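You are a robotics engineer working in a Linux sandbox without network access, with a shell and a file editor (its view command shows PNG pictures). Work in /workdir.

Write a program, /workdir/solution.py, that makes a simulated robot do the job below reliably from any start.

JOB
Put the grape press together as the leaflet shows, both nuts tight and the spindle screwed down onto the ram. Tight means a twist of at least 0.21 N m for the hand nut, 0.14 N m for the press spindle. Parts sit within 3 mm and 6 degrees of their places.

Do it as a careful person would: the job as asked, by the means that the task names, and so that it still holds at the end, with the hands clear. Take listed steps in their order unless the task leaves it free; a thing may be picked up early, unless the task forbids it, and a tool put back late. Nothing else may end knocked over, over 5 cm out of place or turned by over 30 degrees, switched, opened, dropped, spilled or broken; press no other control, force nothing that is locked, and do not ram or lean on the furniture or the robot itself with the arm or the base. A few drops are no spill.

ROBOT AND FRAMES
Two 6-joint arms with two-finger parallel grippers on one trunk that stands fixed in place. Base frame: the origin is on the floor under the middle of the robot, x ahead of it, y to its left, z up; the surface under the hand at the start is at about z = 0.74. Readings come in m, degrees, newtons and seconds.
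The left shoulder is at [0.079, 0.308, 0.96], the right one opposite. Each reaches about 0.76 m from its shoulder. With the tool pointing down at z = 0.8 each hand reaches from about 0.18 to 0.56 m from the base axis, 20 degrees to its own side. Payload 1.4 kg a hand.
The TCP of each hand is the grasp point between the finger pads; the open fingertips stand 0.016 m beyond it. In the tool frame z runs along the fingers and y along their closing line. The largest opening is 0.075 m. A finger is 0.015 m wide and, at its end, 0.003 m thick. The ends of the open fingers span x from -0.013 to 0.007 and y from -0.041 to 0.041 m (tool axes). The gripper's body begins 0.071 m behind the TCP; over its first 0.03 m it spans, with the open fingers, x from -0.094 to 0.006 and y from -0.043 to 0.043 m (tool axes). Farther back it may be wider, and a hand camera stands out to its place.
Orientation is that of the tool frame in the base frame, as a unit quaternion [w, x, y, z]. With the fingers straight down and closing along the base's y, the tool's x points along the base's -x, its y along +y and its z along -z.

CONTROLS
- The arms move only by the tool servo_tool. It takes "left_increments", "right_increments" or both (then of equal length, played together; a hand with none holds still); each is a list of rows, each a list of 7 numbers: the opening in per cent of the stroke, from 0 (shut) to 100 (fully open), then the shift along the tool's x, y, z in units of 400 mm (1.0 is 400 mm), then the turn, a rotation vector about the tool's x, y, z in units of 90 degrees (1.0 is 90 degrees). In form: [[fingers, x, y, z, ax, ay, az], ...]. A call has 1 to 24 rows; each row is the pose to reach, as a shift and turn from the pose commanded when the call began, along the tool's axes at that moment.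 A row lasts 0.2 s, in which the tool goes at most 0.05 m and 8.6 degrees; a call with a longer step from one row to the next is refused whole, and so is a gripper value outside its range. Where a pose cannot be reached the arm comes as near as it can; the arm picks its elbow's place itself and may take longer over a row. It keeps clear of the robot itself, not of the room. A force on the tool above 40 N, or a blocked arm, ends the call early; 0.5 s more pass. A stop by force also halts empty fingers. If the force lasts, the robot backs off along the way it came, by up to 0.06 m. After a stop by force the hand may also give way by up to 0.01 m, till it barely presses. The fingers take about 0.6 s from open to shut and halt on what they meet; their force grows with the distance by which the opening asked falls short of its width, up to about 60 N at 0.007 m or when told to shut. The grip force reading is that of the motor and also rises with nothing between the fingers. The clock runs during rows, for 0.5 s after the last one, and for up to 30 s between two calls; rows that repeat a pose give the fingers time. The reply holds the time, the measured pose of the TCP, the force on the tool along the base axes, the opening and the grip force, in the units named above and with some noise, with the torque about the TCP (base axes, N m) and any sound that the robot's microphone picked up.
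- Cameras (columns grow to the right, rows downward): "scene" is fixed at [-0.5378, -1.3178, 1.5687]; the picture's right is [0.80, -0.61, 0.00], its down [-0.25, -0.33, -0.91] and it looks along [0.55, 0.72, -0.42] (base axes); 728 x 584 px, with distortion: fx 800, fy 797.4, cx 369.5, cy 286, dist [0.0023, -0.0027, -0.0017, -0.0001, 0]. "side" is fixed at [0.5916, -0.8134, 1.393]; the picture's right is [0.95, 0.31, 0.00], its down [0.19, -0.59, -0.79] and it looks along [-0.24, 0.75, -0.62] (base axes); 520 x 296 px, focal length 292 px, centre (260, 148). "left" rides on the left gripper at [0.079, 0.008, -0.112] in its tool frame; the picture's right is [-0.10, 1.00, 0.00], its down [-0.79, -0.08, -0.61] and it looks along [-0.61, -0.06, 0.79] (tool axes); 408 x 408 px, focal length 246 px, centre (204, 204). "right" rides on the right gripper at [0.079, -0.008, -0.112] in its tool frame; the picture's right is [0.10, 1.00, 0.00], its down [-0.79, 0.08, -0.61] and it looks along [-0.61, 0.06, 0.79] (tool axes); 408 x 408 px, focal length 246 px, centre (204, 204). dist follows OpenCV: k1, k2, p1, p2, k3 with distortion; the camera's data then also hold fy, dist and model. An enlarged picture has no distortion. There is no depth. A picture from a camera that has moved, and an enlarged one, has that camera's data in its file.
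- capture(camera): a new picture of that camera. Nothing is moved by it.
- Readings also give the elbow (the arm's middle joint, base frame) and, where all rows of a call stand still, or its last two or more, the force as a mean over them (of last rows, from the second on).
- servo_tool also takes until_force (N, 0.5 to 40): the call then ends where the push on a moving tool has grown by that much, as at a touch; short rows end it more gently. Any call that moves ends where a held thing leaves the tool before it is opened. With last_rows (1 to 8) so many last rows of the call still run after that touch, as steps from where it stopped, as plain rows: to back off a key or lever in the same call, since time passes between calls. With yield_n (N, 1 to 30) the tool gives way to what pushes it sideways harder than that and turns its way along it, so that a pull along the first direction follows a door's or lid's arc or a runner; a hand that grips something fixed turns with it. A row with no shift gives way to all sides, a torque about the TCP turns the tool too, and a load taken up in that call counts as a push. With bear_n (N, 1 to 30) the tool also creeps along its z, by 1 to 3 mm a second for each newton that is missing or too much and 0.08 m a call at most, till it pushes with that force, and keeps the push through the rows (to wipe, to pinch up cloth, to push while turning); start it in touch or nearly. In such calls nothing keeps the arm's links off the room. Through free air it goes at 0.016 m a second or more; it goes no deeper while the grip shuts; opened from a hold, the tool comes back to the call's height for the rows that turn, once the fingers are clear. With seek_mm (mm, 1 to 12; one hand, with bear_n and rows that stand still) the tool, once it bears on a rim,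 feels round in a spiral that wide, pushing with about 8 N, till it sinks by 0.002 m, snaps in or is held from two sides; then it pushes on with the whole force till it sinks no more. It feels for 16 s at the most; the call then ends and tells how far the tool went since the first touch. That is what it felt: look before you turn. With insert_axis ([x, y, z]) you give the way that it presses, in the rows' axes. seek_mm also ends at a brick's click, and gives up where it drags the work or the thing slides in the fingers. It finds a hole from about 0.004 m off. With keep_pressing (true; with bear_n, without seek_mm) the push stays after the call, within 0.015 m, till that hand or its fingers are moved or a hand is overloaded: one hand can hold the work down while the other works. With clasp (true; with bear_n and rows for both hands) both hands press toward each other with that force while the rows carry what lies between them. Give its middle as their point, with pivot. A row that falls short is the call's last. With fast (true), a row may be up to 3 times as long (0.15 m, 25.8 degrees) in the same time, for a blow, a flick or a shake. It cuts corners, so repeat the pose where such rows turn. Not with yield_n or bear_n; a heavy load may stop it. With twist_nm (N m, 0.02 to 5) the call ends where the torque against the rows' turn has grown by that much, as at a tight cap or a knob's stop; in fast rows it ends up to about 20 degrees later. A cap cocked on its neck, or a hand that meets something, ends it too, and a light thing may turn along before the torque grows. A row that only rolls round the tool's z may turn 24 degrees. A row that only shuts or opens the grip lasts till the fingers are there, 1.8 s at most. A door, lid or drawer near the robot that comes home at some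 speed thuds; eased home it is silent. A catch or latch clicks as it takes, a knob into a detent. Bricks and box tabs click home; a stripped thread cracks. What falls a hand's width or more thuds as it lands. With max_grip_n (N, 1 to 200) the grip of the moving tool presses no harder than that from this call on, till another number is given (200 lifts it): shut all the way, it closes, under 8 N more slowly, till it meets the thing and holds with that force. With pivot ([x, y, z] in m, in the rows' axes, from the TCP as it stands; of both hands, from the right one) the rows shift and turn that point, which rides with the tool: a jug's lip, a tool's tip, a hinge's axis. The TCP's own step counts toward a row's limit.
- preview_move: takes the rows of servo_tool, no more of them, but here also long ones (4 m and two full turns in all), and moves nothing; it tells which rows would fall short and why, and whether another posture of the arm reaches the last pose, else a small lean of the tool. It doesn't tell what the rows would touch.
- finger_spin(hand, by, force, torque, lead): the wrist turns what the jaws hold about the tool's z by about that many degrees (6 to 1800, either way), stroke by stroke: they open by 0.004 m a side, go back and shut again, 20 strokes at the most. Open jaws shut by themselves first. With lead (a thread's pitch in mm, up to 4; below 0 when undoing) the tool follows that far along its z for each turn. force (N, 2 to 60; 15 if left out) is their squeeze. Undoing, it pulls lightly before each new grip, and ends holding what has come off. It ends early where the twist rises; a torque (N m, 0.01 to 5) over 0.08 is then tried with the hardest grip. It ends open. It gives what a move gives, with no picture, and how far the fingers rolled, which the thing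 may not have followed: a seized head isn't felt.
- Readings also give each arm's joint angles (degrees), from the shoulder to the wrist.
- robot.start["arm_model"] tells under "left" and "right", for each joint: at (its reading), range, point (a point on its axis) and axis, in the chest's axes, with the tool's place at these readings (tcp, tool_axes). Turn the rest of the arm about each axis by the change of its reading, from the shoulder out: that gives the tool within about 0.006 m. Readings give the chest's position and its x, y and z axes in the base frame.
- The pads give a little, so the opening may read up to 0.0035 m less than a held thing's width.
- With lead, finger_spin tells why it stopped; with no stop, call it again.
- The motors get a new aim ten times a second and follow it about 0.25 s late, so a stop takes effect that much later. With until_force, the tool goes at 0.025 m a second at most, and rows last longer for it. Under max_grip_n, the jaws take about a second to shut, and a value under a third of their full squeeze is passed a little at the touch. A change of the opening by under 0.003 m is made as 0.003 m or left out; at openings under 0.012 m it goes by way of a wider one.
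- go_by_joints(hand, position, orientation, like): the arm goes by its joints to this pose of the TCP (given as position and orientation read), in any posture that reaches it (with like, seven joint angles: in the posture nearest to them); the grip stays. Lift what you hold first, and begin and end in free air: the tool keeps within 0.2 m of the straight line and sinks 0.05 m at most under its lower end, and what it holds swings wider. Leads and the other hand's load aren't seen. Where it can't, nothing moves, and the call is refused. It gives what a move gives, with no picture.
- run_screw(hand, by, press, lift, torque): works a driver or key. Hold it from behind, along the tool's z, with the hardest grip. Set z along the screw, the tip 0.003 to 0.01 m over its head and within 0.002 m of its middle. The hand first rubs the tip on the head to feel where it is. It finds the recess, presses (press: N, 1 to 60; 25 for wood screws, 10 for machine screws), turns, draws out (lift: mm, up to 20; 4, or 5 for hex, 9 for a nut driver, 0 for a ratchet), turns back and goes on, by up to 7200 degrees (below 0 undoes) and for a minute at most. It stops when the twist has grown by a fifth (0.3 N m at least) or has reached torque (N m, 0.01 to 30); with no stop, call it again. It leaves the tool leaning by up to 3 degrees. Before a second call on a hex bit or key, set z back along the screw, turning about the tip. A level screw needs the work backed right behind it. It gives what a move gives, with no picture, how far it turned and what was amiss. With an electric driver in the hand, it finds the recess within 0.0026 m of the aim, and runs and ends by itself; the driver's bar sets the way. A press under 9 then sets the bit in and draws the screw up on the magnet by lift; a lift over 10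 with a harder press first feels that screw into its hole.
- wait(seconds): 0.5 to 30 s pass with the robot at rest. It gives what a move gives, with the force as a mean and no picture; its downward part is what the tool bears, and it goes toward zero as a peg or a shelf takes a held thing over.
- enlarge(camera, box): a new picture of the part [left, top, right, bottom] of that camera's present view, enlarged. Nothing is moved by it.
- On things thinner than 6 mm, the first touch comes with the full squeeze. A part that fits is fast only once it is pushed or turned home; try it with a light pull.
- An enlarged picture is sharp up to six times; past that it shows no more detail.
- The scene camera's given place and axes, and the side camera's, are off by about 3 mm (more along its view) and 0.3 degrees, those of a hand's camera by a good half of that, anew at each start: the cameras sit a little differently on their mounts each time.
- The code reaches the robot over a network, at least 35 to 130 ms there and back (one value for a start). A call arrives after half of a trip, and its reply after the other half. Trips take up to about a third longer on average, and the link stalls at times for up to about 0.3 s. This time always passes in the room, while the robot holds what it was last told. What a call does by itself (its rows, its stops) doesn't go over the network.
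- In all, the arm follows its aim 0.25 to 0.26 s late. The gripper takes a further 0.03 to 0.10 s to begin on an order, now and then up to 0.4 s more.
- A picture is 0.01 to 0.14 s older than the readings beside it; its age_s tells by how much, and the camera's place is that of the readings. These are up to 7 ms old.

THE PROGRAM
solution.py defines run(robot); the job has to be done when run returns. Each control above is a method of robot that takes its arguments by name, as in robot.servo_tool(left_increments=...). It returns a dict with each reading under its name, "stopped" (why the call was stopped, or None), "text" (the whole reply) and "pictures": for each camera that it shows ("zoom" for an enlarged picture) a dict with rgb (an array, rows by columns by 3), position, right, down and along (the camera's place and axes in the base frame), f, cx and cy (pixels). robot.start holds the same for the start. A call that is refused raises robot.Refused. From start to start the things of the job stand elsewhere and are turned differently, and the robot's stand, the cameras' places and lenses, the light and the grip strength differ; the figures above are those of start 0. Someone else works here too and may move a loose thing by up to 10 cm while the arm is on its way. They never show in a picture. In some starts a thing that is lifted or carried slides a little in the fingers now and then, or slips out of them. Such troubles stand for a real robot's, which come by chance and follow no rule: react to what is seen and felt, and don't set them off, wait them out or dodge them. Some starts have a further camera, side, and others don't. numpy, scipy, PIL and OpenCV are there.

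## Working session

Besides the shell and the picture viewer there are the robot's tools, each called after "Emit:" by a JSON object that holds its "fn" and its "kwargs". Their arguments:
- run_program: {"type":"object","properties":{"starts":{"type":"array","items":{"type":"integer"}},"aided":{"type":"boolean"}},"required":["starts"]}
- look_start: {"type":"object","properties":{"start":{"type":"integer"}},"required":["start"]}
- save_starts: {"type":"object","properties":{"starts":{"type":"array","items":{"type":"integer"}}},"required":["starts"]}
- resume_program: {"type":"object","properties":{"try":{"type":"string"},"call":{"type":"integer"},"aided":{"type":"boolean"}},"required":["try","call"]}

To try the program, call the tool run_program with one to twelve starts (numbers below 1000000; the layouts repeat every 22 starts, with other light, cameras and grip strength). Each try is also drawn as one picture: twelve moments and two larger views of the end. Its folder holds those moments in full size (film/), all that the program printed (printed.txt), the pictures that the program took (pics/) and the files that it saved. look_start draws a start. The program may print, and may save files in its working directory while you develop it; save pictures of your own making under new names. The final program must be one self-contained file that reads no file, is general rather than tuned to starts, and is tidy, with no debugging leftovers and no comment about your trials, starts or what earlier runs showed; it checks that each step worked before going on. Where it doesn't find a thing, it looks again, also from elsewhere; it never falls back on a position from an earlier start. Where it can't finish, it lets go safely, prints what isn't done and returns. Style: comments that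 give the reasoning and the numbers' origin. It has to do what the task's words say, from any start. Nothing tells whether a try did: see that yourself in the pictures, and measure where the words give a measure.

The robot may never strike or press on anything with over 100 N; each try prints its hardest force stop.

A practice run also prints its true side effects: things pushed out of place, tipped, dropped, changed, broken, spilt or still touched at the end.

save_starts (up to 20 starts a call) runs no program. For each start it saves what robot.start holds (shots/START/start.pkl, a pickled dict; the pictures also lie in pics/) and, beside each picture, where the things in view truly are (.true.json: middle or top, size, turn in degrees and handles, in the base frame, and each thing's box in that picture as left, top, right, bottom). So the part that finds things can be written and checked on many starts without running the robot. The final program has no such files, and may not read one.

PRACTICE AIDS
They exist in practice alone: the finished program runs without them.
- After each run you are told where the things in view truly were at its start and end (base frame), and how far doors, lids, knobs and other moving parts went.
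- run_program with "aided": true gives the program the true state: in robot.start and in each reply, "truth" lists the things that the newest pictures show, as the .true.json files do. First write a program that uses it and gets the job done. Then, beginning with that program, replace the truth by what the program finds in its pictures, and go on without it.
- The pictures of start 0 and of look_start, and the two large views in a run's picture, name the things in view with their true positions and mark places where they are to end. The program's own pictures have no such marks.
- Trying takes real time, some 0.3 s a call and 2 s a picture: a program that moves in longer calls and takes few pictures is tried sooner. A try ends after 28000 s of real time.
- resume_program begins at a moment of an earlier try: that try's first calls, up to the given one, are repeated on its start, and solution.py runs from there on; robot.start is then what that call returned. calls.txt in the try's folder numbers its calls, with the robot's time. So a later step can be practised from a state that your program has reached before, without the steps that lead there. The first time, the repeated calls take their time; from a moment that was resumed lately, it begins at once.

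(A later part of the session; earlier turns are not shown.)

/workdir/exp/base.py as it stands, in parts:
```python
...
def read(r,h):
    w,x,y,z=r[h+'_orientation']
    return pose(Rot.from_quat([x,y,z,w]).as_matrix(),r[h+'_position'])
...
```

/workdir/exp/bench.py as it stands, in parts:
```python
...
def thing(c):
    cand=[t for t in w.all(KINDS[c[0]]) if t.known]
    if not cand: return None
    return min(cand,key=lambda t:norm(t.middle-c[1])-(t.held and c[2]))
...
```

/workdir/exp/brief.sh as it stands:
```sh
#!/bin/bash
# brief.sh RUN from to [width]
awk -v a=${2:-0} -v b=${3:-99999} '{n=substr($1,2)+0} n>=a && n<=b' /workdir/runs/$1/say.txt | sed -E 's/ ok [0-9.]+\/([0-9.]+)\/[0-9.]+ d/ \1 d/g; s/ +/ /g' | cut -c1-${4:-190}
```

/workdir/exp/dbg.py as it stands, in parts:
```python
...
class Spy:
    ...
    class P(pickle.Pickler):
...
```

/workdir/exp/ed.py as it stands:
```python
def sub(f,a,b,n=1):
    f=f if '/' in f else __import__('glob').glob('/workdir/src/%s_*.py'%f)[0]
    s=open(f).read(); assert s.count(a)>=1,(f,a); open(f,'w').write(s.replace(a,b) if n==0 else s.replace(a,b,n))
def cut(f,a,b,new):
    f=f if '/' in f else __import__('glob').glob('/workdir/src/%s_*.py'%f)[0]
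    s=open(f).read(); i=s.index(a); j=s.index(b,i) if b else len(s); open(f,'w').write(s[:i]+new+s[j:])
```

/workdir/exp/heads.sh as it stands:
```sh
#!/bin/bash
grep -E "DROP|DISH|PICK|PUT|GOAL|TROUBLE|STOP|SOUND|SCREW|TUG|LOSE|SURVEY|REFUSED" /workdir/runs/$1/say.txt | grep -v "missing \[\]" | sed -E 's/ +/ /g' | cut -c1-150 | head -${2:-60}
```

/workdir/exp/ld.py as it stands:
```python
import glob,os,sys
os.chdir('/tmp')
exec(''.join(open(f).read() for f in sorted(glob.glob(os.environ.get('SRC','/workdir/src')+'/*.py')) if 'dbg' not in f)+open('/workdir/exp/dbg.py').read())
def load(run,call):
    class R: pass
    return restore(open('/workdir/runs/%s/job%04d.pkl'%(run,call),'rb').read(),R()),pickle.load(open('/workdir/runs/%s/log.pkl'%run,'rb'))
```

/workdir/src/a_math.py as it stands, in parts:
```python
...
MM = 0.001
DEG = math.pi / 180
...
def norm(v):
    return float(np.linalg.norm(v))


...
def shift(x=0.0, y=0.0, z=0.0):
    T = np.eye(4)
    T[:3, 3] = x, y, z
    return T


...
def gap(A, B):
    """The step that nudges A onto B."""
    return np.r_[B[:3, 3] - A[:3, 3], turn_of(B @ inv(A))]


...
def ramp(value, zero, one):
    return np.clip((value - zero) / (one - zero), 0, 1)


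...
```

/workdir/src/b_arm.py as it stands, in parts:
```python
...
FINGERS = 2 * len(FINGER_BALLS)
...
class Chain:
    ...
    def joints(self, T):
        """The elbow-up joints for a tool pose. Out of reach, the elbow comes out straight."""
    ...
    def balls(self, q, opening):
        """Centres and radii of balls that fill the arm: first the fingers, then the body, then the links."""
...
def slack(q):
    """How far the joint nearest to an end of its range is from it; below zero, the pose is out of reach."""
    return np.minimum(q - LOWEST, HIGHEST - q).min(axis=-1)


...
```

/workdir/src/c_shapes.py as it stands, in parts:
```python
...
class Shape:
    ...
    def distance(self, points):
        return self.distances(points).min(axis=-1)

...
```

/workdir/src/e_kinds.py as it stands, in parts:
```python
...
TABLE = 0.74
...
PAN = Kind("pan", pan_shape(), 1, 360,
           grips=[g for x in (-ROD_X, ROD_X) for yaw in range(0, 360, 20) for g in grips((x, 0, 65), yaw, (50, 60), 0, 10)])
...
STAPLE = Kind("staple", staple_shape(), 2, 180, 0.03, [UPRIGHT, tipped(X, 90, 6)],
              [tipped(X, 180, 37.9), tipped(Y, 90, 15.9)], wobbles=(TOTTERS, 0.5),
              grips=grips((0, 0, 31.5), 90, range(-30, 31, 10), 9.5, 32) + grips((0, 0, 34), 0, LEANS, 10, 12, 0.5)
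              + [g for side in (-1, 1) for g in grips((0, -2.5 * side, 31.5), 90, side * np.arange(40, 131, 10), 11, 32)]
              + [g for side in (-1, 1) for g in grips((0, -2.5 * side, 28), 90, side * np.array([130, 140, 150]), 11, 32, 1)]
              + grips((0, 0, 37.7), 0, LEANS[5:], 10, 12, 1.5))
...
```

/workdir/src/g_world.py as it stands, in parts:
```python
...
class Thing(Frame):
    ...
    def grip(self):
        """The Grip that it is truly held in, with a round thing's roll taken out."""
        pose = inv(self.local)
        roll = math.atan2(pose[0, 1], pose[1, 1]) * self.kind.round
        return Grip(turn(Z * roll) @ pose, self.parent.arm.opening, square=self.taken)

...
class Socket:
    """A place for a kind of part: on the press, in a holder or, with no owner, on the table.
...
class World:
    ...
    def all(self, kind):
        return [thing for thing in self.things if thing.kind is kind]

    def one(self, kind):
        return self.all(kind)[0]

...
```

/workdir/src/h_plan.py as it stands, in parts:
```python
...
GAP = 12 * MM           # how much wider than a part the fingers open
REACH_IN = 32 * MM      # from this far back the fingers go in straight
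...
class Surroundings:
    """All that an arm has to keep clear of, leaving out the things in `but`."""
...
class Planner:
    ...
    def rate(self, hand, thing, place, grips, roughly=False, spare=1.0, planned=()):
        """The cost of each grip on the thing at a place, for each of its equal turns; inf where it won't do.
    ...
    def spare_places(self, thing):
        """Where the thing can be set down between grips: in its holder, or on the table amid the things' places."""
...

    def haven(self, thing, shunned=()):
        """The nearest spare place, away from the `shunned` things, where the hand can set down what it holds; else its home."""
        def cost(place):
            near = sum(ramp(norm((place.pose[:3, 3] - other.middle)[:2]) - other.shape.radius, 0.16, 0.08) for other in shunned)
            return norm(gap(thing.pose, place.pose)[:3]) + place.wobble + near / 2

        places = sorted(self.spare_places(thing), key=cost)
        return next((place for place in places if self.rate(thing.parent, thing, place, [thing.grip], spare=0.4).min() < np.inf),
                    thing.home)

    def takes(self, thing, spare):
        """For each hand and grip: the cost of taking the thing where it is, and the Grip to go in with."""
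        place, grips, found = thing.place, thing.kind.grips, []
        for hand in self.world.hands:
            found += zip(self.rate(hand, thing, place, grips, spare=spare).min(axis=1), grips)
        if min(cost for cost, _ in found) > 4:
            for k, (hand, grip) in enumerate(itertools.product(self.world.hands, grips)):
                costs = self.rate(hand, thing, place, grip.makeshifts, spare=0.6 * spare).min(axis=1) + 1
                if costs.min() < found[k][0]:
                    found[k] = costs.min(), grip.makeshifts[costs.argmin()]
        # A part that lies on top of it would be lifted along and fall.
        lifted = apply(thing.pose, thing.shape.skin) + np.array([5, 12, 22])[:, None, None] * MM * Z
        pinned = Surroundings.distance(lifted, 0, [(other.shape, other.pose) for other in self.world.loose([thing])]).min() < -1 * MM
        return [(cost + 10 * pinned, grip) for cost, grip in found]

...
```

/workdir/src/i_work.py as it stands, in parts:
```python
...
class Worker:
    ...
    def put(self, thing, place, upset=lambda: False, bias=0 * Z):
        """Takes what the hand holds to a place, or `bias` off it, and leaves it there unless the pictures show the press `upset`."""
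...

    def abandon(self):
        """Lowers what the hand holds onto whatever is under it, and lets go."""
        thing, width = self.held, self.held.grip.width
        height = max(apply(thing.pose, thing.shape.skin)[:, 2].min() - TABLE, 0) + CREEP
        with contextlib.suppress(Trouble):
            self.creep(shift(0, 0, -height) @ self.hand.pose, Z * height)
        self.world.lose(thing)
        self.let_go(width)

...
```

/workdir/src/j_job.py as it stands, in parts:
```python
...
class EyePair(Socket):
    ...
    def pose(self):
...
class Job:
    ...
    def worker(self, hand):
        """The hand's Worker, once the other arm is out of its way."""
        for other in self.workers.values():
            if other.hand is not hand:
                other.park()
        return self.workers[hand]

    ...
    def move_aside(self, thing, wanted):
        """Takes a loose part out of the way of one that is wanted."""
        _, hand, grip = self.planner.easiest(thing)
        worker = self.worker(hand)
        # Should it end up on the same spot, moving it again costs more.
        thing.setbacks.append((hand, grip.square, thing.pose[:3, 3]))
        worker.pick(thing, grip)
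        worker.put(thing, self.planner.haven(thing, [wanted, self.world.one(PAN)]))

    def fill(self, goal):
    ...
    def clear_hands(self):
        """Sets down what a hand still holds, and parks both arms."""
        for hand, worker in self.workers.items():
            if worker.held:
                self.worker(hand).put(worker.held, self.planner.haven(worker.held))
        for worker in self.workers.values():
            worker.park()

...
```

View /workdir/mine/m.png

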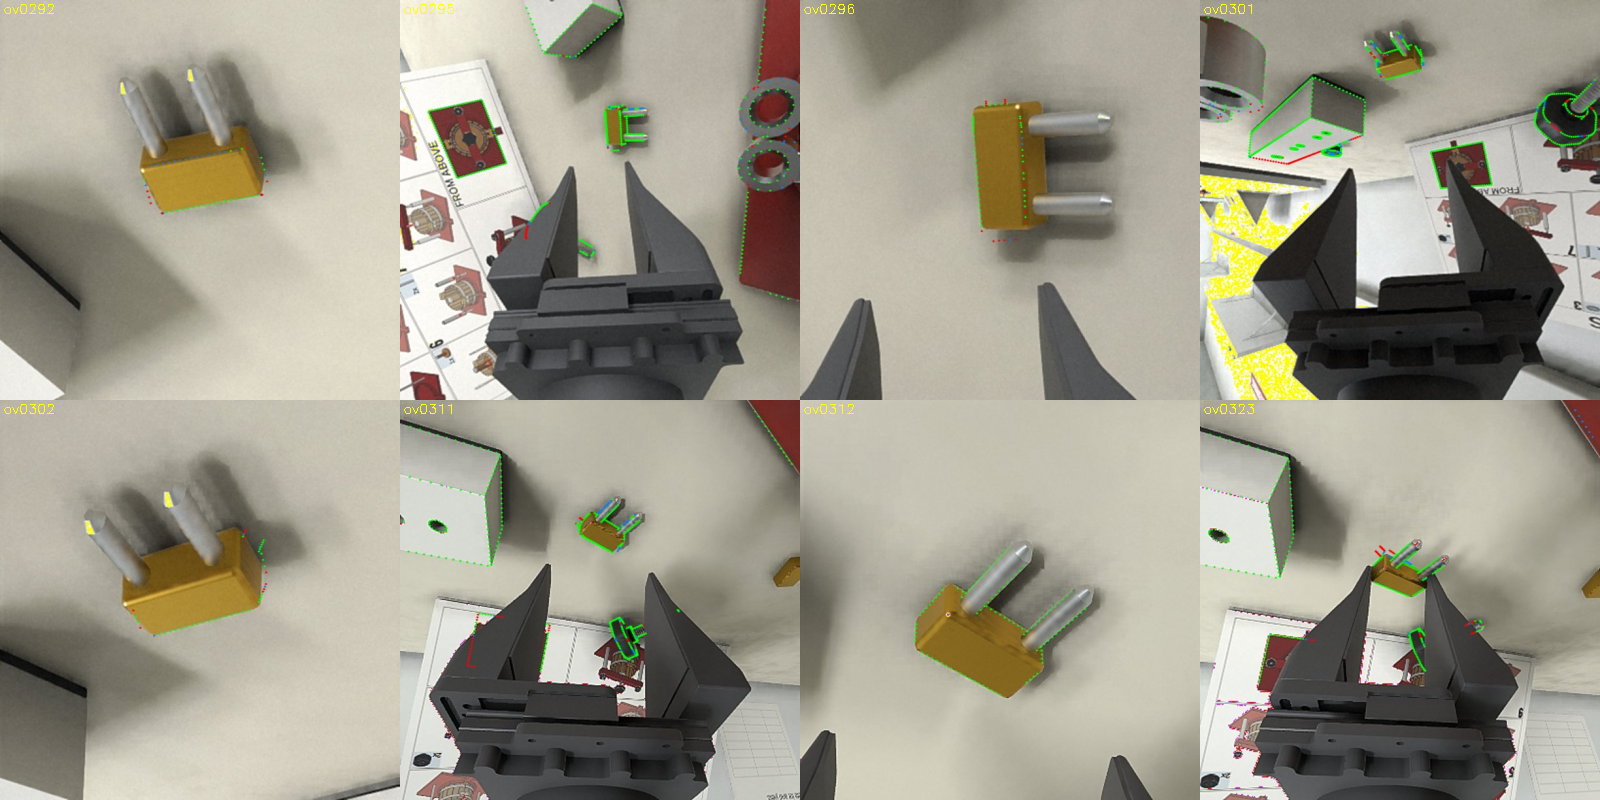

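```bash
cd /workdir && export OMP_NUM_THREADS=1 OPENBLAS_NUM_THREADS=1 && cat > /tmp/t26.py <<'E'
exec(open('/workdir/exp/ld.py').read())
job,L=load('037_start26',326)
w=job.world; P=job.planner
th=[t for t in w.things if t.held][0]
hand=th.parent; grip=th.grip
np.set_printoptions(precision=1,suppress=True)
print('grip',gap(th.taken.pose,grip.pose)*[1000,1000,1000,57,57,57],grip.width)
place=th.home
tools=place.pose@th.kind.turns@grip.pose
for T in tools:
    poses=np.array([T@shift(0,0,-b) for b in (0,0.4*REACH_IN,REACH_IN)]+[shift(*s)@T for s in place.way])
    q=hand.arm.joints(poses)
    ar=Surroundings(w,hand,[th])
    c,r=ar.balls(q,grip.width+GAP)
    print('askew',T[2,1],'slack',slack(q-hand.offset)/DEG,'room',ar.distance(c,r,ar.solids)*1000,'itself',ar.distance(c[:3],r,[(th.shape,place.pose)])*1000,'table',((c[0,:,2]-r-6*MM*(np.arange(len(r))>=FINGERS)).min()-TABLE)*1000)
import time;t=time.time()
pl=P.spare_places(th); print(len(pl),time.time()-t)
job,L=load('037_start26',297)
w=job.world
a,b=w.all(STAPLE); print(a.middle,b.middle,a.shape.radius)
E
python3 /tmp/t26.py
```

```text
grip [  -0.9   23.1    1.9  -49.4   -0.4 -169. ] 0.0345
askew 0.05754042092477581 slack [20.1 22.8 26.1 18.1 19.7] room [27.2 30.  30.  30.  29.7] itself [ 5.9  7.1 21.1] table -2.2681212146723473
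askew -0.041691954218557065 slack [-57.7 -58.6 -59.9 -56.1 -57.3] room [-36.7 -42.5 -39.  -33.2 -34.3] itself [30. 30. 30.] table -177.64413180017578
2343 0.33538818359375
[ 0.5 -0.   0.7] [ 0.6 -0.   0.7] 0.024987325510358538
```

```bash
cd /workdir && cp -r src old/src037 && cat > /tmp/e1.py <<'E'
exec(open('/workdir/exp/ed.py').read())
cut('h','    def haven(self, thing','    def takes(self','''    def haven(self, thing, shunned=()):
        """The nearest spare place, away from the `shunned` things, where the hand can set down what it holds; or None."""
        def cost(place):
            near = sum(ramp(norm((place.pose[:3, 3] - other.middle)[:2]) - other.shape.radius, 0.16, 0.08) for other in shunned)
            return norm(gap(thing.pose, place.pose)[:3]) + place.wobble + near / 2

        places = sorted(self.spare_places(thing), key=cost)
        # Where the fingertips stand out beyond the part, it has to be let go a little above the table.
        raised = [Socket(None, thing.kind, shift(0, 0, 6 * MM) @ place.pose, wobble=place.wobble) for place in places if not place.owner]
        options = itertools.chain(((place, 0.4) for place in places + raised), [(thing.home, 0.15)])
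        return next((place for place, spare in options
                     if self.rate(thing.parent, thing, place, [thing.grip], spare=spare).min() < np.inf), None)

''')
sub('i','''    def abandon(self):
''','''    def set_down(self, shunned=()):
        """Gets rid of what the hand holds, away from the `shunned` things if it can."""
        place = self.planner.haven(self.held, shunned)
        if place:
            self.put(self.held, place)
        else:
            self.abandon()

    def abandon(self):
''')
sub('j','''        worker.put(thing, self.planner.haven(thing, [wanted, self.world.one(PAN)]))
''','''        worker.set_down([wanted, self.world.one(PAN)])
''')
sub('j','''                self.worker(hand).put(worker.held, self.planner.haven(worker.held))
''','''                self.worker(hand).set_down()
''')
E
python3 /tmp/e1.py; cat exp/ed.py; exp/heads.sh 037_start37 200 | awk '{n=substr($1,2)+0} n>=420 && n<=1400'
```

```text
def sub(f,a,b,n=1):
    f=f if '/' in f else __import__('glob').glob('/workdir/src/%s_*.py'%f)[0]
    s=open(f).read(); assert s.count(a)>=1,(f,a); open(f,'w').write(s.replace(a,b) if n==0 else s.replace(a,b,n))
def cut(f,a,b,new):
    f=f if '/' in f else __import__('glob').glob('/workdir/src/%s_*.py'%f)[0]
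    s=open(f).read(); i=s.index(a); j=s.index(b,i) if b else len(s); open(f,'w').write(s[:i]+new+s[j:])
[423] PICK left ram at [285.2 334.2 806.6] cost 0.0 t=721
[432] PUT left ram pan [282.7 334.9 756.5] t=739
[448] GOAL spacer tube
[448] PICK left spacer tube at [-75.2 566.8 813.1] cost 0.2 t=753
[464] PUT left spacer tube pan [365.5 391. 751.9] t=783
[465] STOP stopped in row 17 (left hand): the held thing left the tool; the commanded pose is now the measured one
[465] SOUND ['heard: thud']
[465] TROUBLE the left arm was stopped: stopped in row 17 (left hand): the held thing left the tool; the commanded pose is now the measured one
[467] LOSE spacer tube [185.6 589.9 930.5]
[467] SURVEY missing ['spacer tube']
[467] GOAL spacer tube
[472] PICK left spacer tube at [172.9 595.1 797.9] cost 0.2 t=793
[484] PUT left spacer tube pan [365.5 390.9 751.9] t=820
[513] GOAL spacer tube
[513] PICK left spacer tube at [-48. 631.3 814. ] cost 0.0 t=856
[527] PUT left spacer tube None [395. 215. 740.] t=875
[548] PICK right spacer tube at [394.4 215.4 796.3] cost 0.5 t=912
[566] PUT right spacer tube pan [199.8 278.2 752.9] t=936
[727] TROUBLE the spacer tube doesn't go down into its place
[730] GOAL spacer tube
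[730] PUT right spacer tube pan [199.6 278.2 752.9] t=1103
[952] TROUBLE the spacer tube doesn't go down into its place
[955] GOAL spacer tube
[955] PUT right spacer tube pan [199.5 278.2 752.9] t=1314
[961] TROUBLE something holds the right arm up
[964] GOAL spacer tube
[964] PUT right spacer tube None [395. 215. 740.] t=1324
[1009] TROUBLE the spacer tube doesn't go down into its place
[1012] GOAL spacer tube
[1012] PUT right spacer tube None [395. 145. 740.] t=1368
[1056] PICK right spacer tube at [399.5 147.3 797.8] cost 0.6 t=1406
[1075] PUT right spacer tube pan [199.3 278.9 752.9] t=1427
[1224] GOAL crossbar
[1228] PICK left crossbar at [361.5 98.9 750.9] cost 0.0 t=1566
[1242] PUT left crossbar pan [282.7 335.5 865.4] t=1585
[1270] GOAL nut
[1270] PICK left nut at [554.9 410.7 748.3] cost 0.0 t=1618
[1273] LOSE nut [555.1 410.8 748.3]
[1274] TROUBLE the nut isn't seen where it should be
[1275] SURVEY missing ['nut']
[1275] GOAL nut
[1280] PICK left nut at [570.6 37.7 748.8] cost 0.3 t=1635
[1296] PUT left nut pan [365.6 391.7 894.9] t=1659
[1323] SCREW left nut lean 0 [ 90. -90.] t=1688
```

```bash
cd /workdir && exp/brief.sh 037_start37 548 700 200 | cut -c1-200 | head -90
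```

```text
[548] travel 2 (0.5 0.8 -0.0|0.4 0.1 -0.1)
[548] PICK right spacer tube at [394.4 215.4 796.3] cost 0.5 t=912
[551] travel 3 (0.6 1.5 -0.2|0.2 -0.0 0.3)
[553] study tube 0.92 d0.3, z:tube 0.92 d0.4 tilt0
[554] settle (0.3 1.2 2.8|0.2 -0.2 0.2) 0 (0.3 1.2 2.8|0.2 -0.2 0.2)
[556] study tube 0.90 d0.1, z:tube 0.93 d0.1 tilt0
[556] settle (-0.1 0.7 2.8|0.5 -0.2 0.3) 0 (-0.1 0.7 2.8|0.5 -0.2 0.3)
[562] settle (-0.6 -1.3 -0.6|0.1 -0.3 -0.0) 5 (0.9 -0.0 0.8|-0.0 -0.1 -0.2)
[566] study tube 0.81 d0.6, z:tube 0.80 d0.2 tilt0
[566] held (1.3 0.1 0.0|-0.0 0.2 0.1) open 16.8 tilt 49
[566] PUT right spacer tube pan [199.8 278.2 752.9] t=936
[568] travel 2 (0.6 1.6 2.7|0.6 -0.3 0.2)
[570] study pan 0.92 d3.4, tube 0.88 d0.6, z:tube 0.90 d0.2 miss(-1.8 2.2 179.1|-0.5 0.1 0.0) err[-0. 0.9 11.6] t1
[571] settle (0.1 0.7 -2.4|-0.3 0.1 -0.2) 0 (0.1 0.7 -2.4|-0.3 0.1 -0.2)
[573] study pan 0.87 d0.3, tube 0.91 d0.1, z:tube 0.89 d0.2 miss(-0.6 1.8 172.1|-0.2 -0.2 0.0) err[ 0.6 2.9 13.6] t1
[575] creep [0. 0. 8.] 2 lag 9.0 (0.7 3.7 9.0|1.5 -0.2 0.1)
[577] settle (1.8 0.2 -2.6|-0.3 0.4 -0.2) 0 (1.8 0.2 -2.6|-0.3 0.4 -0.2)
[579] study pan 0.89 d0.4, tube 0.88 d0.0, z:tube 0.90 d0.1 miss(0.4 -1.0 171.4|-0.5 -0.1 0.0) err[ 1. 2.4 12.8] t1
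[581] creep [0. 0. 8.] 2 lag 9.2 (-1.5 -1.2 9.2|0.6 -0.3 0.1)
[585] settle (1.1 -1.2 -8.8|-1.0 0.1 -0.3) 2 (0.3 -0.1 -2.3|-0.4 0.1 -0.0)
[587] study pan 0.91 d0.2, tube 0.89 d0.1, z:tube 0.90 d0.2 miss(3.3 -0.8 170.9|-0.4 -0.4 0.0) err[ 0.8 1.8 12.4] t1
[589] creep [0. 0. 8.] 2 lag 9.0 (-0.1 1.5 9.0|0.9 -0.3 0.0)
[592] settle (-0.4 2.0 4.5|0.8 -0.1 0.1) 1 (1.5 0.4 -2.7|0.0 0.1 -0.2)
[594] study pan 0.89 d0.5, tube 0.90 d0.1, z:tube 0.90 d0.2 miss(-1.2 0.3 171.0|-0.3 0.1 0.0) err[ 0.6 2. 12.5] t0
[597] creep [0. 0. 8.] 3 lag -3.1 (-0.8 -0.9 -3.1|-0.6 0.1 -0.1)
[599] study pan no 0.05/0.76/0.75 d0.0, tube 0.90 d0.1, z:tube 0.91 d0.1 miss(-2.6 1.1 158.2|0.1 0.5 0.0) err[ 0.2 2.3 12.7] t0
[605] settle (1.2 0.3 2.7|0.5 0.0 0.1) 6 (1.4 -0.2 -0.1|0.0 0.1 -0.0)
[607] study pan 0.93 d0.7, tube 0.93 d0.1, z:tube 0.92 d0.1 miss(-0.5 0.3 160.8|-0.1 0.0 0.0) err[ 0.2 1.6 12.3] t0
[609] settle (0.7 -0.9 0.2|0.0 0.1 -0.1) 2 (-0.1 0.2 0.6|-0.0 -0.1 0.1)
[612] creep [ 0. 0. 10.8] 3 lag -2.2 (0.3 -0.2 -2.2|-0.4 0.1 -0.1)
[617] creep [0. 0. 6.] 1 lag 13.5 (-1.0 0.5 13.5|-0.2 0.2 0.0)
[617] lower False (-1.0 0.5 12.5|-0.2 0.2 0.0)
[619] settle (-0.9 0.4 0.1|0.1 -0.2 0.1) 0 (-0.9 0.4 0.1|0.1 -0.2 0.1)
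[621] study pan 0.92 d1.2, tube 0.90 d0.1, z:tube 0.89 d0.3 miss(-0.4 -1.7 168.6|0.0 0.1 0.0) err[ 1.2 1.5 12.1] t0
[623] settle (-2.9 -0.1 0.4|0.1 -0.0 0.2) 2 (0.7 0.1 1.3|0.1 -0.1 0.1)
[626] creep [0. 0. 8.] 3 lag 0.7 (0.4 -0.1 0.7|-0.1 0.1 0.0)
[628] study pan 0.91 d0.6, tube 0.93 d0.1, z:tube 0.90 d0.0 miss(-0.4 0.7 160.5|-0.0 0.4 0.0) err[ 0.8 1.9 12. ] t0
[631] creep [ 0. 0. 10.8] 3 lag -1.5 (-0.5 -0.6 -1.5|-0.1 0.1 0.0)
[636] creep [0. 0. 6.] 1 lag 13.0 (-0.3 -0.8 13.0|-0.0 0.0 -0.1)
[636] lower False (-0.3 -0.8 12.0|-0.0 0.0 -0.1)
[638] settle (1.0 1.5 0.3|0.3 -0.0 -0.1) 0 (1.0 1.5 0.3|0.3 -0.0 -0.1)
[640] study pan 0.94 d0.3, tube 0.88 d0.1, z:tube 0.87 d0.1 miss(-0.9 -1.0 169.1|-0.1 0.3 0.0) err[-0. 1.7 11.6] t1
[643] creep [0. 0. 8.] 3 lag -2.5 (0.4 -0.2 -2.5|-0.4 0.1 -0.0)
[645] study pan 0.94 d0.2, tube 0.89 d0.2, z:tube 0.90 d0.1 miss(-0.4 -1.2 157.9|-0.0 0.4 0.0) err[ 0.8 1.6 11.4] t0
[651] settle (0.1 -0.2 3.1|0.4 0.1 0.0) 6 (0.1 0.8 -2.4|0.1 -0.0 0.1)
[653] study pan 0.94 d0.5, tube 0.91 d0.1, z:tube 0.92 d0.2 miss(-0.1 -1.3 163.7|-0.2 0.1 0.0) err[ 0.8 1.5 11.2] t0
[659] settle (0.2 -0.0 -2.7|0.1 0.2 -0.0) 6 (1.5 -0.2 0.6|0.1 0.0 -0.1)
[661] study pan 0.93 d0.2, tube 0.90 d0.1, z:tube 0.91 d0.2 miss(-0.4 -1.1 159.4|-0.1 0.4 0.0) err[ 1. 1.5 11.9] t1
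[664] creep [ 0. 0. 10.8] 3 lag -1.5 (0.4 -0.5 -1.5|-0.4 0.0 0.0)
[669] creep [0. 0. 6.] 1 lag 12.4 (-1.7 -1.7 12.4|-0.1 0.2 0.3)
[669] lower False (-1.7 -1.7 11.4|-0.1 0.2 0.3)
[672] settle (-0.6 2.6 0.1|0.0 -0.3 0.1) 1 (-1.8 -0.3 -3.2|-0.6 -0.1 -0.0)
[674] study pan 0.89 d0.8, tube 0.87 d0.0, z:tube 0.90 d0.2 miss(4.3 -3.6 172.8|-0.3 -0.5 0.0) err[ 0.9 1.5 11.3] t1
[676] settle (-3.2 -0.6 -3.8|-0.5 0.2 0.1) 2 (-0.1 -0.5 -0.6|-0.2 0.1 0.0)
[678] creep [0. 0. 8.] 2 lag 8.7 (0.4 1.3 8.7|0.9 -0.3 0.0)
[680] settle (0.8 -1.3 1.2|0.2 0.1 0.0) 0 (0.8 -1.3 1.2|0.2 0.1 0.0)
[682] study pan 0.90 d1.3, tube 0.90 d0.1, z:tube 0.90 d0.2 miss(-1.7 0.9 167.0|-0.2 0.4 0.0) err[ 1.2 1.9 11.5] t1
[685] creep [0. 0. 8.] 3 lag -3.4 (-0.8 0.3 -3.4|-0.2 0.0 -0.0)
[687] study pan 0.90 d1.2, tube 0.89 d0.1, z:tube 0.89 d0.3 miss(-2.5 1.1 156.5|-0.1 0.4 0.0) err[ 0.3 2.3 12. ] t1
[693] settle (1.5 -1.0 4.4|0.4 0.1 -0.1) 6 (-0.9 0.2 3.9|0.5 -0.1 0.1)
[695] study pan 0.96 d0.6, tube 0.91 d0.2, z:tube 0.92 d0.3 miss(-3.1 -1.0 156.6|-0.1 0.5 0.0) err[ 0.6 1.3 11.1] t1
```

```bash
cd /workdir && cat src/b_arm.py
```

```text
# ---------------------------------------------------------------------------
# The arms. Link lengths and joint ranges are those of robot.start["arm_model"], put in one
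# form for both sides: yaw, three pitches, wrist yaw and roll.
# ---------------------------------------------------------------------------
SHOULDER = np.array([0.06, 0.3, 0.0])       # the left yaw axis, from the chest
SHOULDER_OFFSET, UPPER_ARM, WRIST_LINK = 0.02, 0.264, 0.074
FOREARM = np.array([-0.06, 0.0, 0.245])
WRIST_TO_TCP = np.array([0.044, 0.0, 0.1663])
# The yaw is kept to the front, and the elbow (straight at 14 degrees) always a little bent.
LOWEST = np.array([-135, -86, 27, -86, -84, -116]) * DEG
HIGHEST = np.array([135, 116, 172, 86, 84, 116]) * DEG
SPARE_RANGE = 2 * DEG   # the joints go this much farther
# How far each joint's friction lets it stand from its command, as the readings show.
PLAY = np.array([0.2, 0.8, 0.5, 0.45, 0.45, 0.47]) * DEG
STIR = 0.04 * DEG                                   # less than this, a joint isn't asked to move
STIFFNESS = np.array([80, 80, 80, 10, 10, 10])      # N m per radian, from how far a push bends the arm
FRICTION_FORCE = 20                                 # N; a reading above this is no longer the joints' friction
STROKE = 0.075
ROW_SHIFT, ROW_TURN, MOST_ROWS = 0.048, 8.4 * DEG, 24   # just within what servo_tool takes

# A finger's sections as the cameras show them, in mm in the tool frame: z, front x, back x, thickness.
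FINGER = np.array([[16, 6, -5, 2.5], [0, 6.5, -14.5, 4.5], [-20, 8, -32.5, 9.5], [-52, 6, -60, 22]])


def spins(axis, angles):
    """A stack of poses, turned about base axis 0, 1 or 2."""
    i, j = (axis + 1) % 3, (axis + 2) % 3
    T = np.tile(np.eye(4), np.shape(angles) + (1, 1))
    T[..., i, i] = T[..., j, j] = np.cos(angles)
    T[..., j, i] = np.sin(angles)
    T[..., i, j] = -T[..., j, i]
    return T


def finger_balls():
    """Balls (x, y, z, radius) that fill the finger on the +y side of a shut gripper."""
    balls = []
    for z in (14.5, 10.5, 6, 0, -7, -15, -24, -35, -47):
        front, back, thick = (np.interp(-z, -FINGER[:, 0], FINGER[:, k]) for k in (1, 2, 3))
        count = math.ceil((front - back - thick) / max(4.0, 0.7 * thick)) + 1
        balls += [(x, thick / 2, z, thick / 2) for x in np.linspace(front - thick / 2, back + thick / 2, count)]
    return np.array(balls + [(-68, 10, -52, 10), (-84, 10, -52, 10)]) * MM


def body_balls(sign):
    """Balls for the gripper's body, its roll motor, and the camera on its stalk."""
    balls = [(x, y, -76, 17) for x in (-8, -32, -56, -80) for y in (-40, -14, 14, 40)]
    balls += [(-44, 0, z, 35) for z in (-105, -135)]
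    balls += [(x, 4 * sign, -123, 7) for x in range(0, 71, 14)] + [(86, 8 * sign, -121, 14)]
    return np.array(balls) * MM


FINGER_BALLS = finger_balls()
FINGERS = 2 * len(FINGER_BALLS)
LINK_BALLS = {1: np.array([(0, 0, z, 45) for z in (120, 180)] + [(0, 0, 264, 55)]) * MM,
              2: np.array([(-55, 0, 20, 52)] + [(-60, 0, z, 34) for z in (75, 115, 155, 195)] + [(-60, 0, 245, 45)]) * MM,
              3: np.array([(0, 0, 74, 40), (-45, 0, 70, 36)]) * MM}
# The shoulder's housing and the upper arm, as preview_move guards them: x, lowest z, highest z and radius of a rod.
OWN_LINKS = np.array([(15, -110, 14, 56), (8, -18, 264, 41)]) * MM


class Chain:
    """The geometry of one arm. Every method takes single values or stacks of them."""

    def __init__(self, side, chest):
        self.sign = 1 if side == "left" else -1
        self.base = np.asarray(chest, float) + SHOULDER * [1, self.sign, 1]
        self.body = body_balls(self.sign)

    def frames(self, q):
        """The frame of each joint, then that of the tool."""
        q = np.asarray(q)
        offsets = self.base, X * SHOULDER_OFFSET, Z * UPPER_ARM, FOREARM, Z * WRIST_LINK, 0 * Z
        frames, T = [], np.eye(4)
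        for k, (axis, offset) in enumerate(zip((2, 1, 1, 1, 0, 2), offsets)):
            T = T @ shift(*offset) @ spins(axis, q[..., k])
            frames.append(T)
        return frames + [T @ shift(*WRIST_TO_TCP)]

    def tool(self, q):
        return self.frames(q)[-1]

    def jacobian(self, q):
        """How the TCP shifts and the tool turns (base axes) with each joint."""
        frames = self.frames(q)
        axes = [T[:3, axis] for T, axis in zip(frames, (2, 1, 1, 1, 0, 2))]
        return np.array([np.r_[np.cross(a, frames[-1][:3, 3] - T[:3, 3]), a] for a, T in zip(axes, frames)]).T

    def joints(self, T):
        """The elbow-up joints for a tool pose. Out of reach, the elbow comes out straight."""
        R = T[..., :3, :3]
        wrist = T[..., :3, 3] - R @ WRIST_TO_TCP - self.base
        yaw = np.arctan2(wrist[..., 1], wrist[..., 0])
        L = spins(2, -yaw)[..., :3, :3] @ R
        pitch = np.arctan2(L[..., 0, 2], L[..., 2, 2]) % math.tau
        sideways = -np.arcsin(np.clip(L[..., 1, 2], -1, 1))
        roll = np.arctan2(L[..., 1, 0], L[..., 1, 1])
        out = np.hypot(wrist[..., 0], wrist[..., 1]) - SHOULDER_OFFSET - WRIST_LINK * np.sin(pitch)
        up = wrist[..., 2] - WRIST_LINK * np.cos(pitch)
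        a, b = UPPER_ARM, norm(FOREARM)
        bend = np.arccos(np.clip((out ** 2 + up ** 2 - a * a - b * b) / (2 * a * b), -1, 1))
        shoulder = np.arctan2(out, up) - np.arctan2(b * np.sin(bend), a + b * np.cos(bend))
        elbow = bend + math.atan2(-FOREARM[0], FOREARM[2])
        return np.stack([yaw, shoulder, elbow, pitch - shoulder - elbow, sideways, roll], axis=-1)

    def balls(self, q, opening):
        """Centres and radii of balls that fill the arm: first the fingers, then the body, then the links."""
        frames = self.frames(q)
        finger = FINGER_BALLS + [0, opening / 2, 0, 0]
        groups = [(frames[-1], np.vstack([finger, finger * [1, -1, 1, 1], self.body]))]
        groups += [(frames[k], balls) for k, balls in LINK_BALLS.items()]
        centres = [balls[:, :3] @ np.swapaxes(T[..., :3, :3], -1, -2) + T[..., None, :3, 3] for T, balls in groups]
        return np.concatenate(centres, axis=-2), np.concatenate([balls[:, 3] for _, balls in groups])

    def folded(self, q):
        """How far the gripper's body and camera are from the arm's own shoulder and upper arm."""
        frames, rooms = self.frames(q), []
        for frame, (x, low, high, radius) in zip(frames, OWN_LINKS):
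            T = np.linalg.inv(frame) @ frames[-1]
            points = self.body[:, :3] @ np.swapaxes(T[..., :3, :3], -1, -2) + T[..., None, :3, 3] - X * x
            points[..., 2] -= np.clip(points[..., 2], low, high)
            rooms.append((lengths(points) - self.body[:, 3] - radius).min(axis=-1))
        return np.minimum(*rooms)


def slack(q):
    """How far the joint nearest to an end of its range is from it; below zero, the pose is out of reach."""
    return np.minimum(q - LOWEST, HIGHEST - q).min(axis=-1)


def row_lengths(poses):
    """The steps from pose to pose, as shares of the longest row."""
    steps = np.array([gap(A, B) for A, B in zip(poses, poses[1:])])
    return np.maximum(lengths(steps[:, :3]) / ROW_SHIFT, lengths(steps[:, 3:]) / ROW_TURN)


def read_pose(reply, side):
    w, *v = unit(reply[side + "_orientation"])
    return shift(*reply[side + "_position"]) @ turn(unit(v) * 2 * math.atan2(norm(v), w))


class Trouble(Exception):
    """A step didn't work out. The job takes stock and tries it again."""


class Arm(Chain):
    """Drives one arm to joint values as they are read, making up for the joints' friction and sag.

    A joint stays put while its command lies within a band round it, and trails at that band's end when
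    it moves. The band's middle and half width (play) are learnt as the arm works.
    """

    def __init__(self, robot, side):
        super().__init__(side, robot.start["chest position"])
        self.robot, self.side = robot, side
        self.note(robot.start)
        self.command = self.read.copy()
        self.width = STROKE                  # the opening asked for
        self.weight, self.lever = 0.0, 0 * Z
        self.forget()

    def forget(self):
        self.band = np.c_[np.zeros(6), PLAY]
        self.band_doubt = np.tile(np.diag([0.3 * DEG, 0.2 * DEG]) ** 2, (6, 1, 1))

    def note(self, reply):
        self.read = read_pose(reply, self.side)
        self.q = self.joints(self.read)
        self.angles = list(reply[self.side + "_joint angles"])
        self.opening = reply[self.side + "_opening"]
        self.force = norm(reply[self.side + "_ft_force"])
        self.torque = np.array(reply[self.side + "_ft_torque"])

    def arrived(self, reply, command, expected=()):
        """Takes in the reply to a move. True if it was stopped for an `expected` reason; other stops are Trouble."""
        self.note(reply)
        # A row that falls short, as of the robot's own body, is the call's last.
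        stopped = reply["stopped"] or ("out of reach" in reply["text"] and "out of reach")
        self.command = self.read.copy() if stopped else command     # as the robot has it
        if stopped and not any(reason in stopped for reason in expected):
            raise Trouble(f"the {self.side} arm was stopped: {stopped}")
        return bool(stopped)

    def send(self, poses, widths=None, **options):
        """Commands the poses, a row each. With twist_nm: True if a knob stood fast, so that the twist grew or the pads slipped."""
        plan = list(zip(poses, widths or [self.width] * len(poses)))
        for first in range(0, len(plan), MOST_ROWS):
            part = plan[first:first + MOST_ROWS]
            steps = [(inv(self.command) @ T, width) for T, width in part]
            rows = [[100 * width / STROKE, *(D[:3, 3] / 0.4), *(turn_of(D) / (90 * DEG))] for D, width in steps]
            reply = self.robot.servo_tool(**{self.side + "_increments": np.array(rows).tolist()}, **options)
            command, self.width = part[-1]
            if self.arrived(reply, command, ("torque grew", "left the tool") if "twist_nm" in options else ()):
                return True
        return False

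    def rows_through(self, commands):
        """Poses through the joint commands, as few as the length of a row allows."""
        poses, q = [self.command], self.joints(self.command)
        for goal in commands:
            for count in itertools.count(1):
                more = list(self.tool(np.linspace(q, goal, count + 1)[1:]))
                if row_lengths(poses[-1:] + more).max() <= 1:
                    break
            poses, q = poses + more, goal
        return poses[1:]

    def carry(self, mass, point=(0, 0, 0)):
        """Tells the arm what it bears from now on, and where in the tool frame."""
        self.weight, self.lever = 9.81 * mass, np.array(point)
        self.band_doubt[1:4, 0, 0] += (0.2 * DEG) ** 2

    def sag(self, q):
        """How far the command has to lie from each joint for it to be in the middle of its band."""
        lift = np.r_[Z, np.cross(self.tool(q)[:3, :3] @ self.lever, Z)] * self.weight
        return self.band[:, 0] + lift @ self.jacobian(q) / STIFFNESS

    def lead(self, path):
        """Commands for a joint path, each at the end of the band toward which its joint moves."""
        play = self.band[:, 1]
        ahead = np.clip(self.joints(self.command) - self.q - self.sag(self.q), -play, play)
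        commands, last = [], self.q
        for q in path:
            moving = np.abs(q - last) > STIR
            ahead = np.where(moving, play * np.sign(q - last), ahead)
            if not commands:
                commands.append(last + self.sag(last) + ahead)      # takes up the play, so all joints start together
            last = np.where(moving, q, last)
            commands.append(last + self.sag(last) + ahead)
        return np.clip(commands, LOWEST - SPARE_RANGE, HIGHEST + SPARE_RANGE)

    def follow(self, path, **options):
        """Moves along a joint path."""
        far = min(1.0, norm(path[-1] - self.q) / (60 * DEG))
        self.band_doubt += far * np.diag([0.2 * DEG, 0.08 * DEG]) ** 2
        poses = self.rows_through(self.lead(path))
        return self.send(poses + poses[-1:], **options)

    def jump(self, command):
        """A short step by joints: it is truer than rows are, and doesn't build on the last command."""
        T = self.tool(command)
        half = turn_of(T) / 2
        quaternion = [math.cos(norm(half)), *(unit(half) * math.sin(norm(half))).tolist()]
        try:
            reply = self.robot.go_by_joints(hand=self.side, position=T[:3, 3].tolist(), orientation=quaternion,
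                                            like=self.angles)
        except self.robot.Refused:
            self.send(self.rows_through([command]))
        else:
            self.arrived(reply, T)

    def step(self, q):
        """One jump toward joint values. How far each joint gets tells where its band ends."""
        before, command = self.q, self.lead([q])[-1]
        self.jump(command)
        way = np.sign(q - before) * (np.abs(q - before) > STIR)
        # A joint that didn't stir has its band's end a little farther still.
        stuck = (self.q - before) * way < 0.75 * STIR
        surprise = command - self.q - self.sag(self.q) - way * (self.band[:, 1] - 2 * STIR * stuck)
        for k in np.flatnonzero(way):
            h, P = np.array([1, way[k]]), self.band_doubt[k] + np.diag([0.05 * DEG, 0.01 * DEG]) ** 2
            gain = P @ h / (h @ P @ h + (0.13 * DEG) ** 2)
            self.band[k] += gain * surprise[k]
            self.band_doubt[k] = P - np.outer(gain, h @ P)
        self.band[:, 1] = np.clip(self.band[:, 1], 0.3 * PLAY, 3 * PLAY)

    def settle(self, q, within, tip=(0, 0, 0)):
        """Corrects in free air until `tip` (tool frame) is read that near its place, sideways.

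        Height counts half as much, and a turn by a lever of 0.04 m.
        """
        goal, sizes = self.tool(q) @ shift(*tip), []
        for _ in range(6):
            error = gap(self.read @ shift(*tip), goal)
            sizes.append(max(norm(error[:2]), abs(error[2]) / 2, 0.04 * norm(error[3:])))
            # A joint that breaks loose may overshoot once; an arm that is held up stays far off.
            stuck = len(sizes) > 2 and min(sizes[-3:]) > max(4 * MM, within, 0.7 * sizes[-3])
            if stuck or self.force > FRICTION_FORCE:
                self.forget()
                raise Trouble(f"something holds the {self.side} arm up")
            if sizes[-1] < within:
                break
            self.step(q)

    def relax(self):
        """Puts the command in the middle of the friction band, so that the arm pushes on nothing."""
        self.jump(self.q + self.sag(self.q))

    def fingers(self, width, **options):
        self.send([self.command], [min(width, STROKE)], **options)
```

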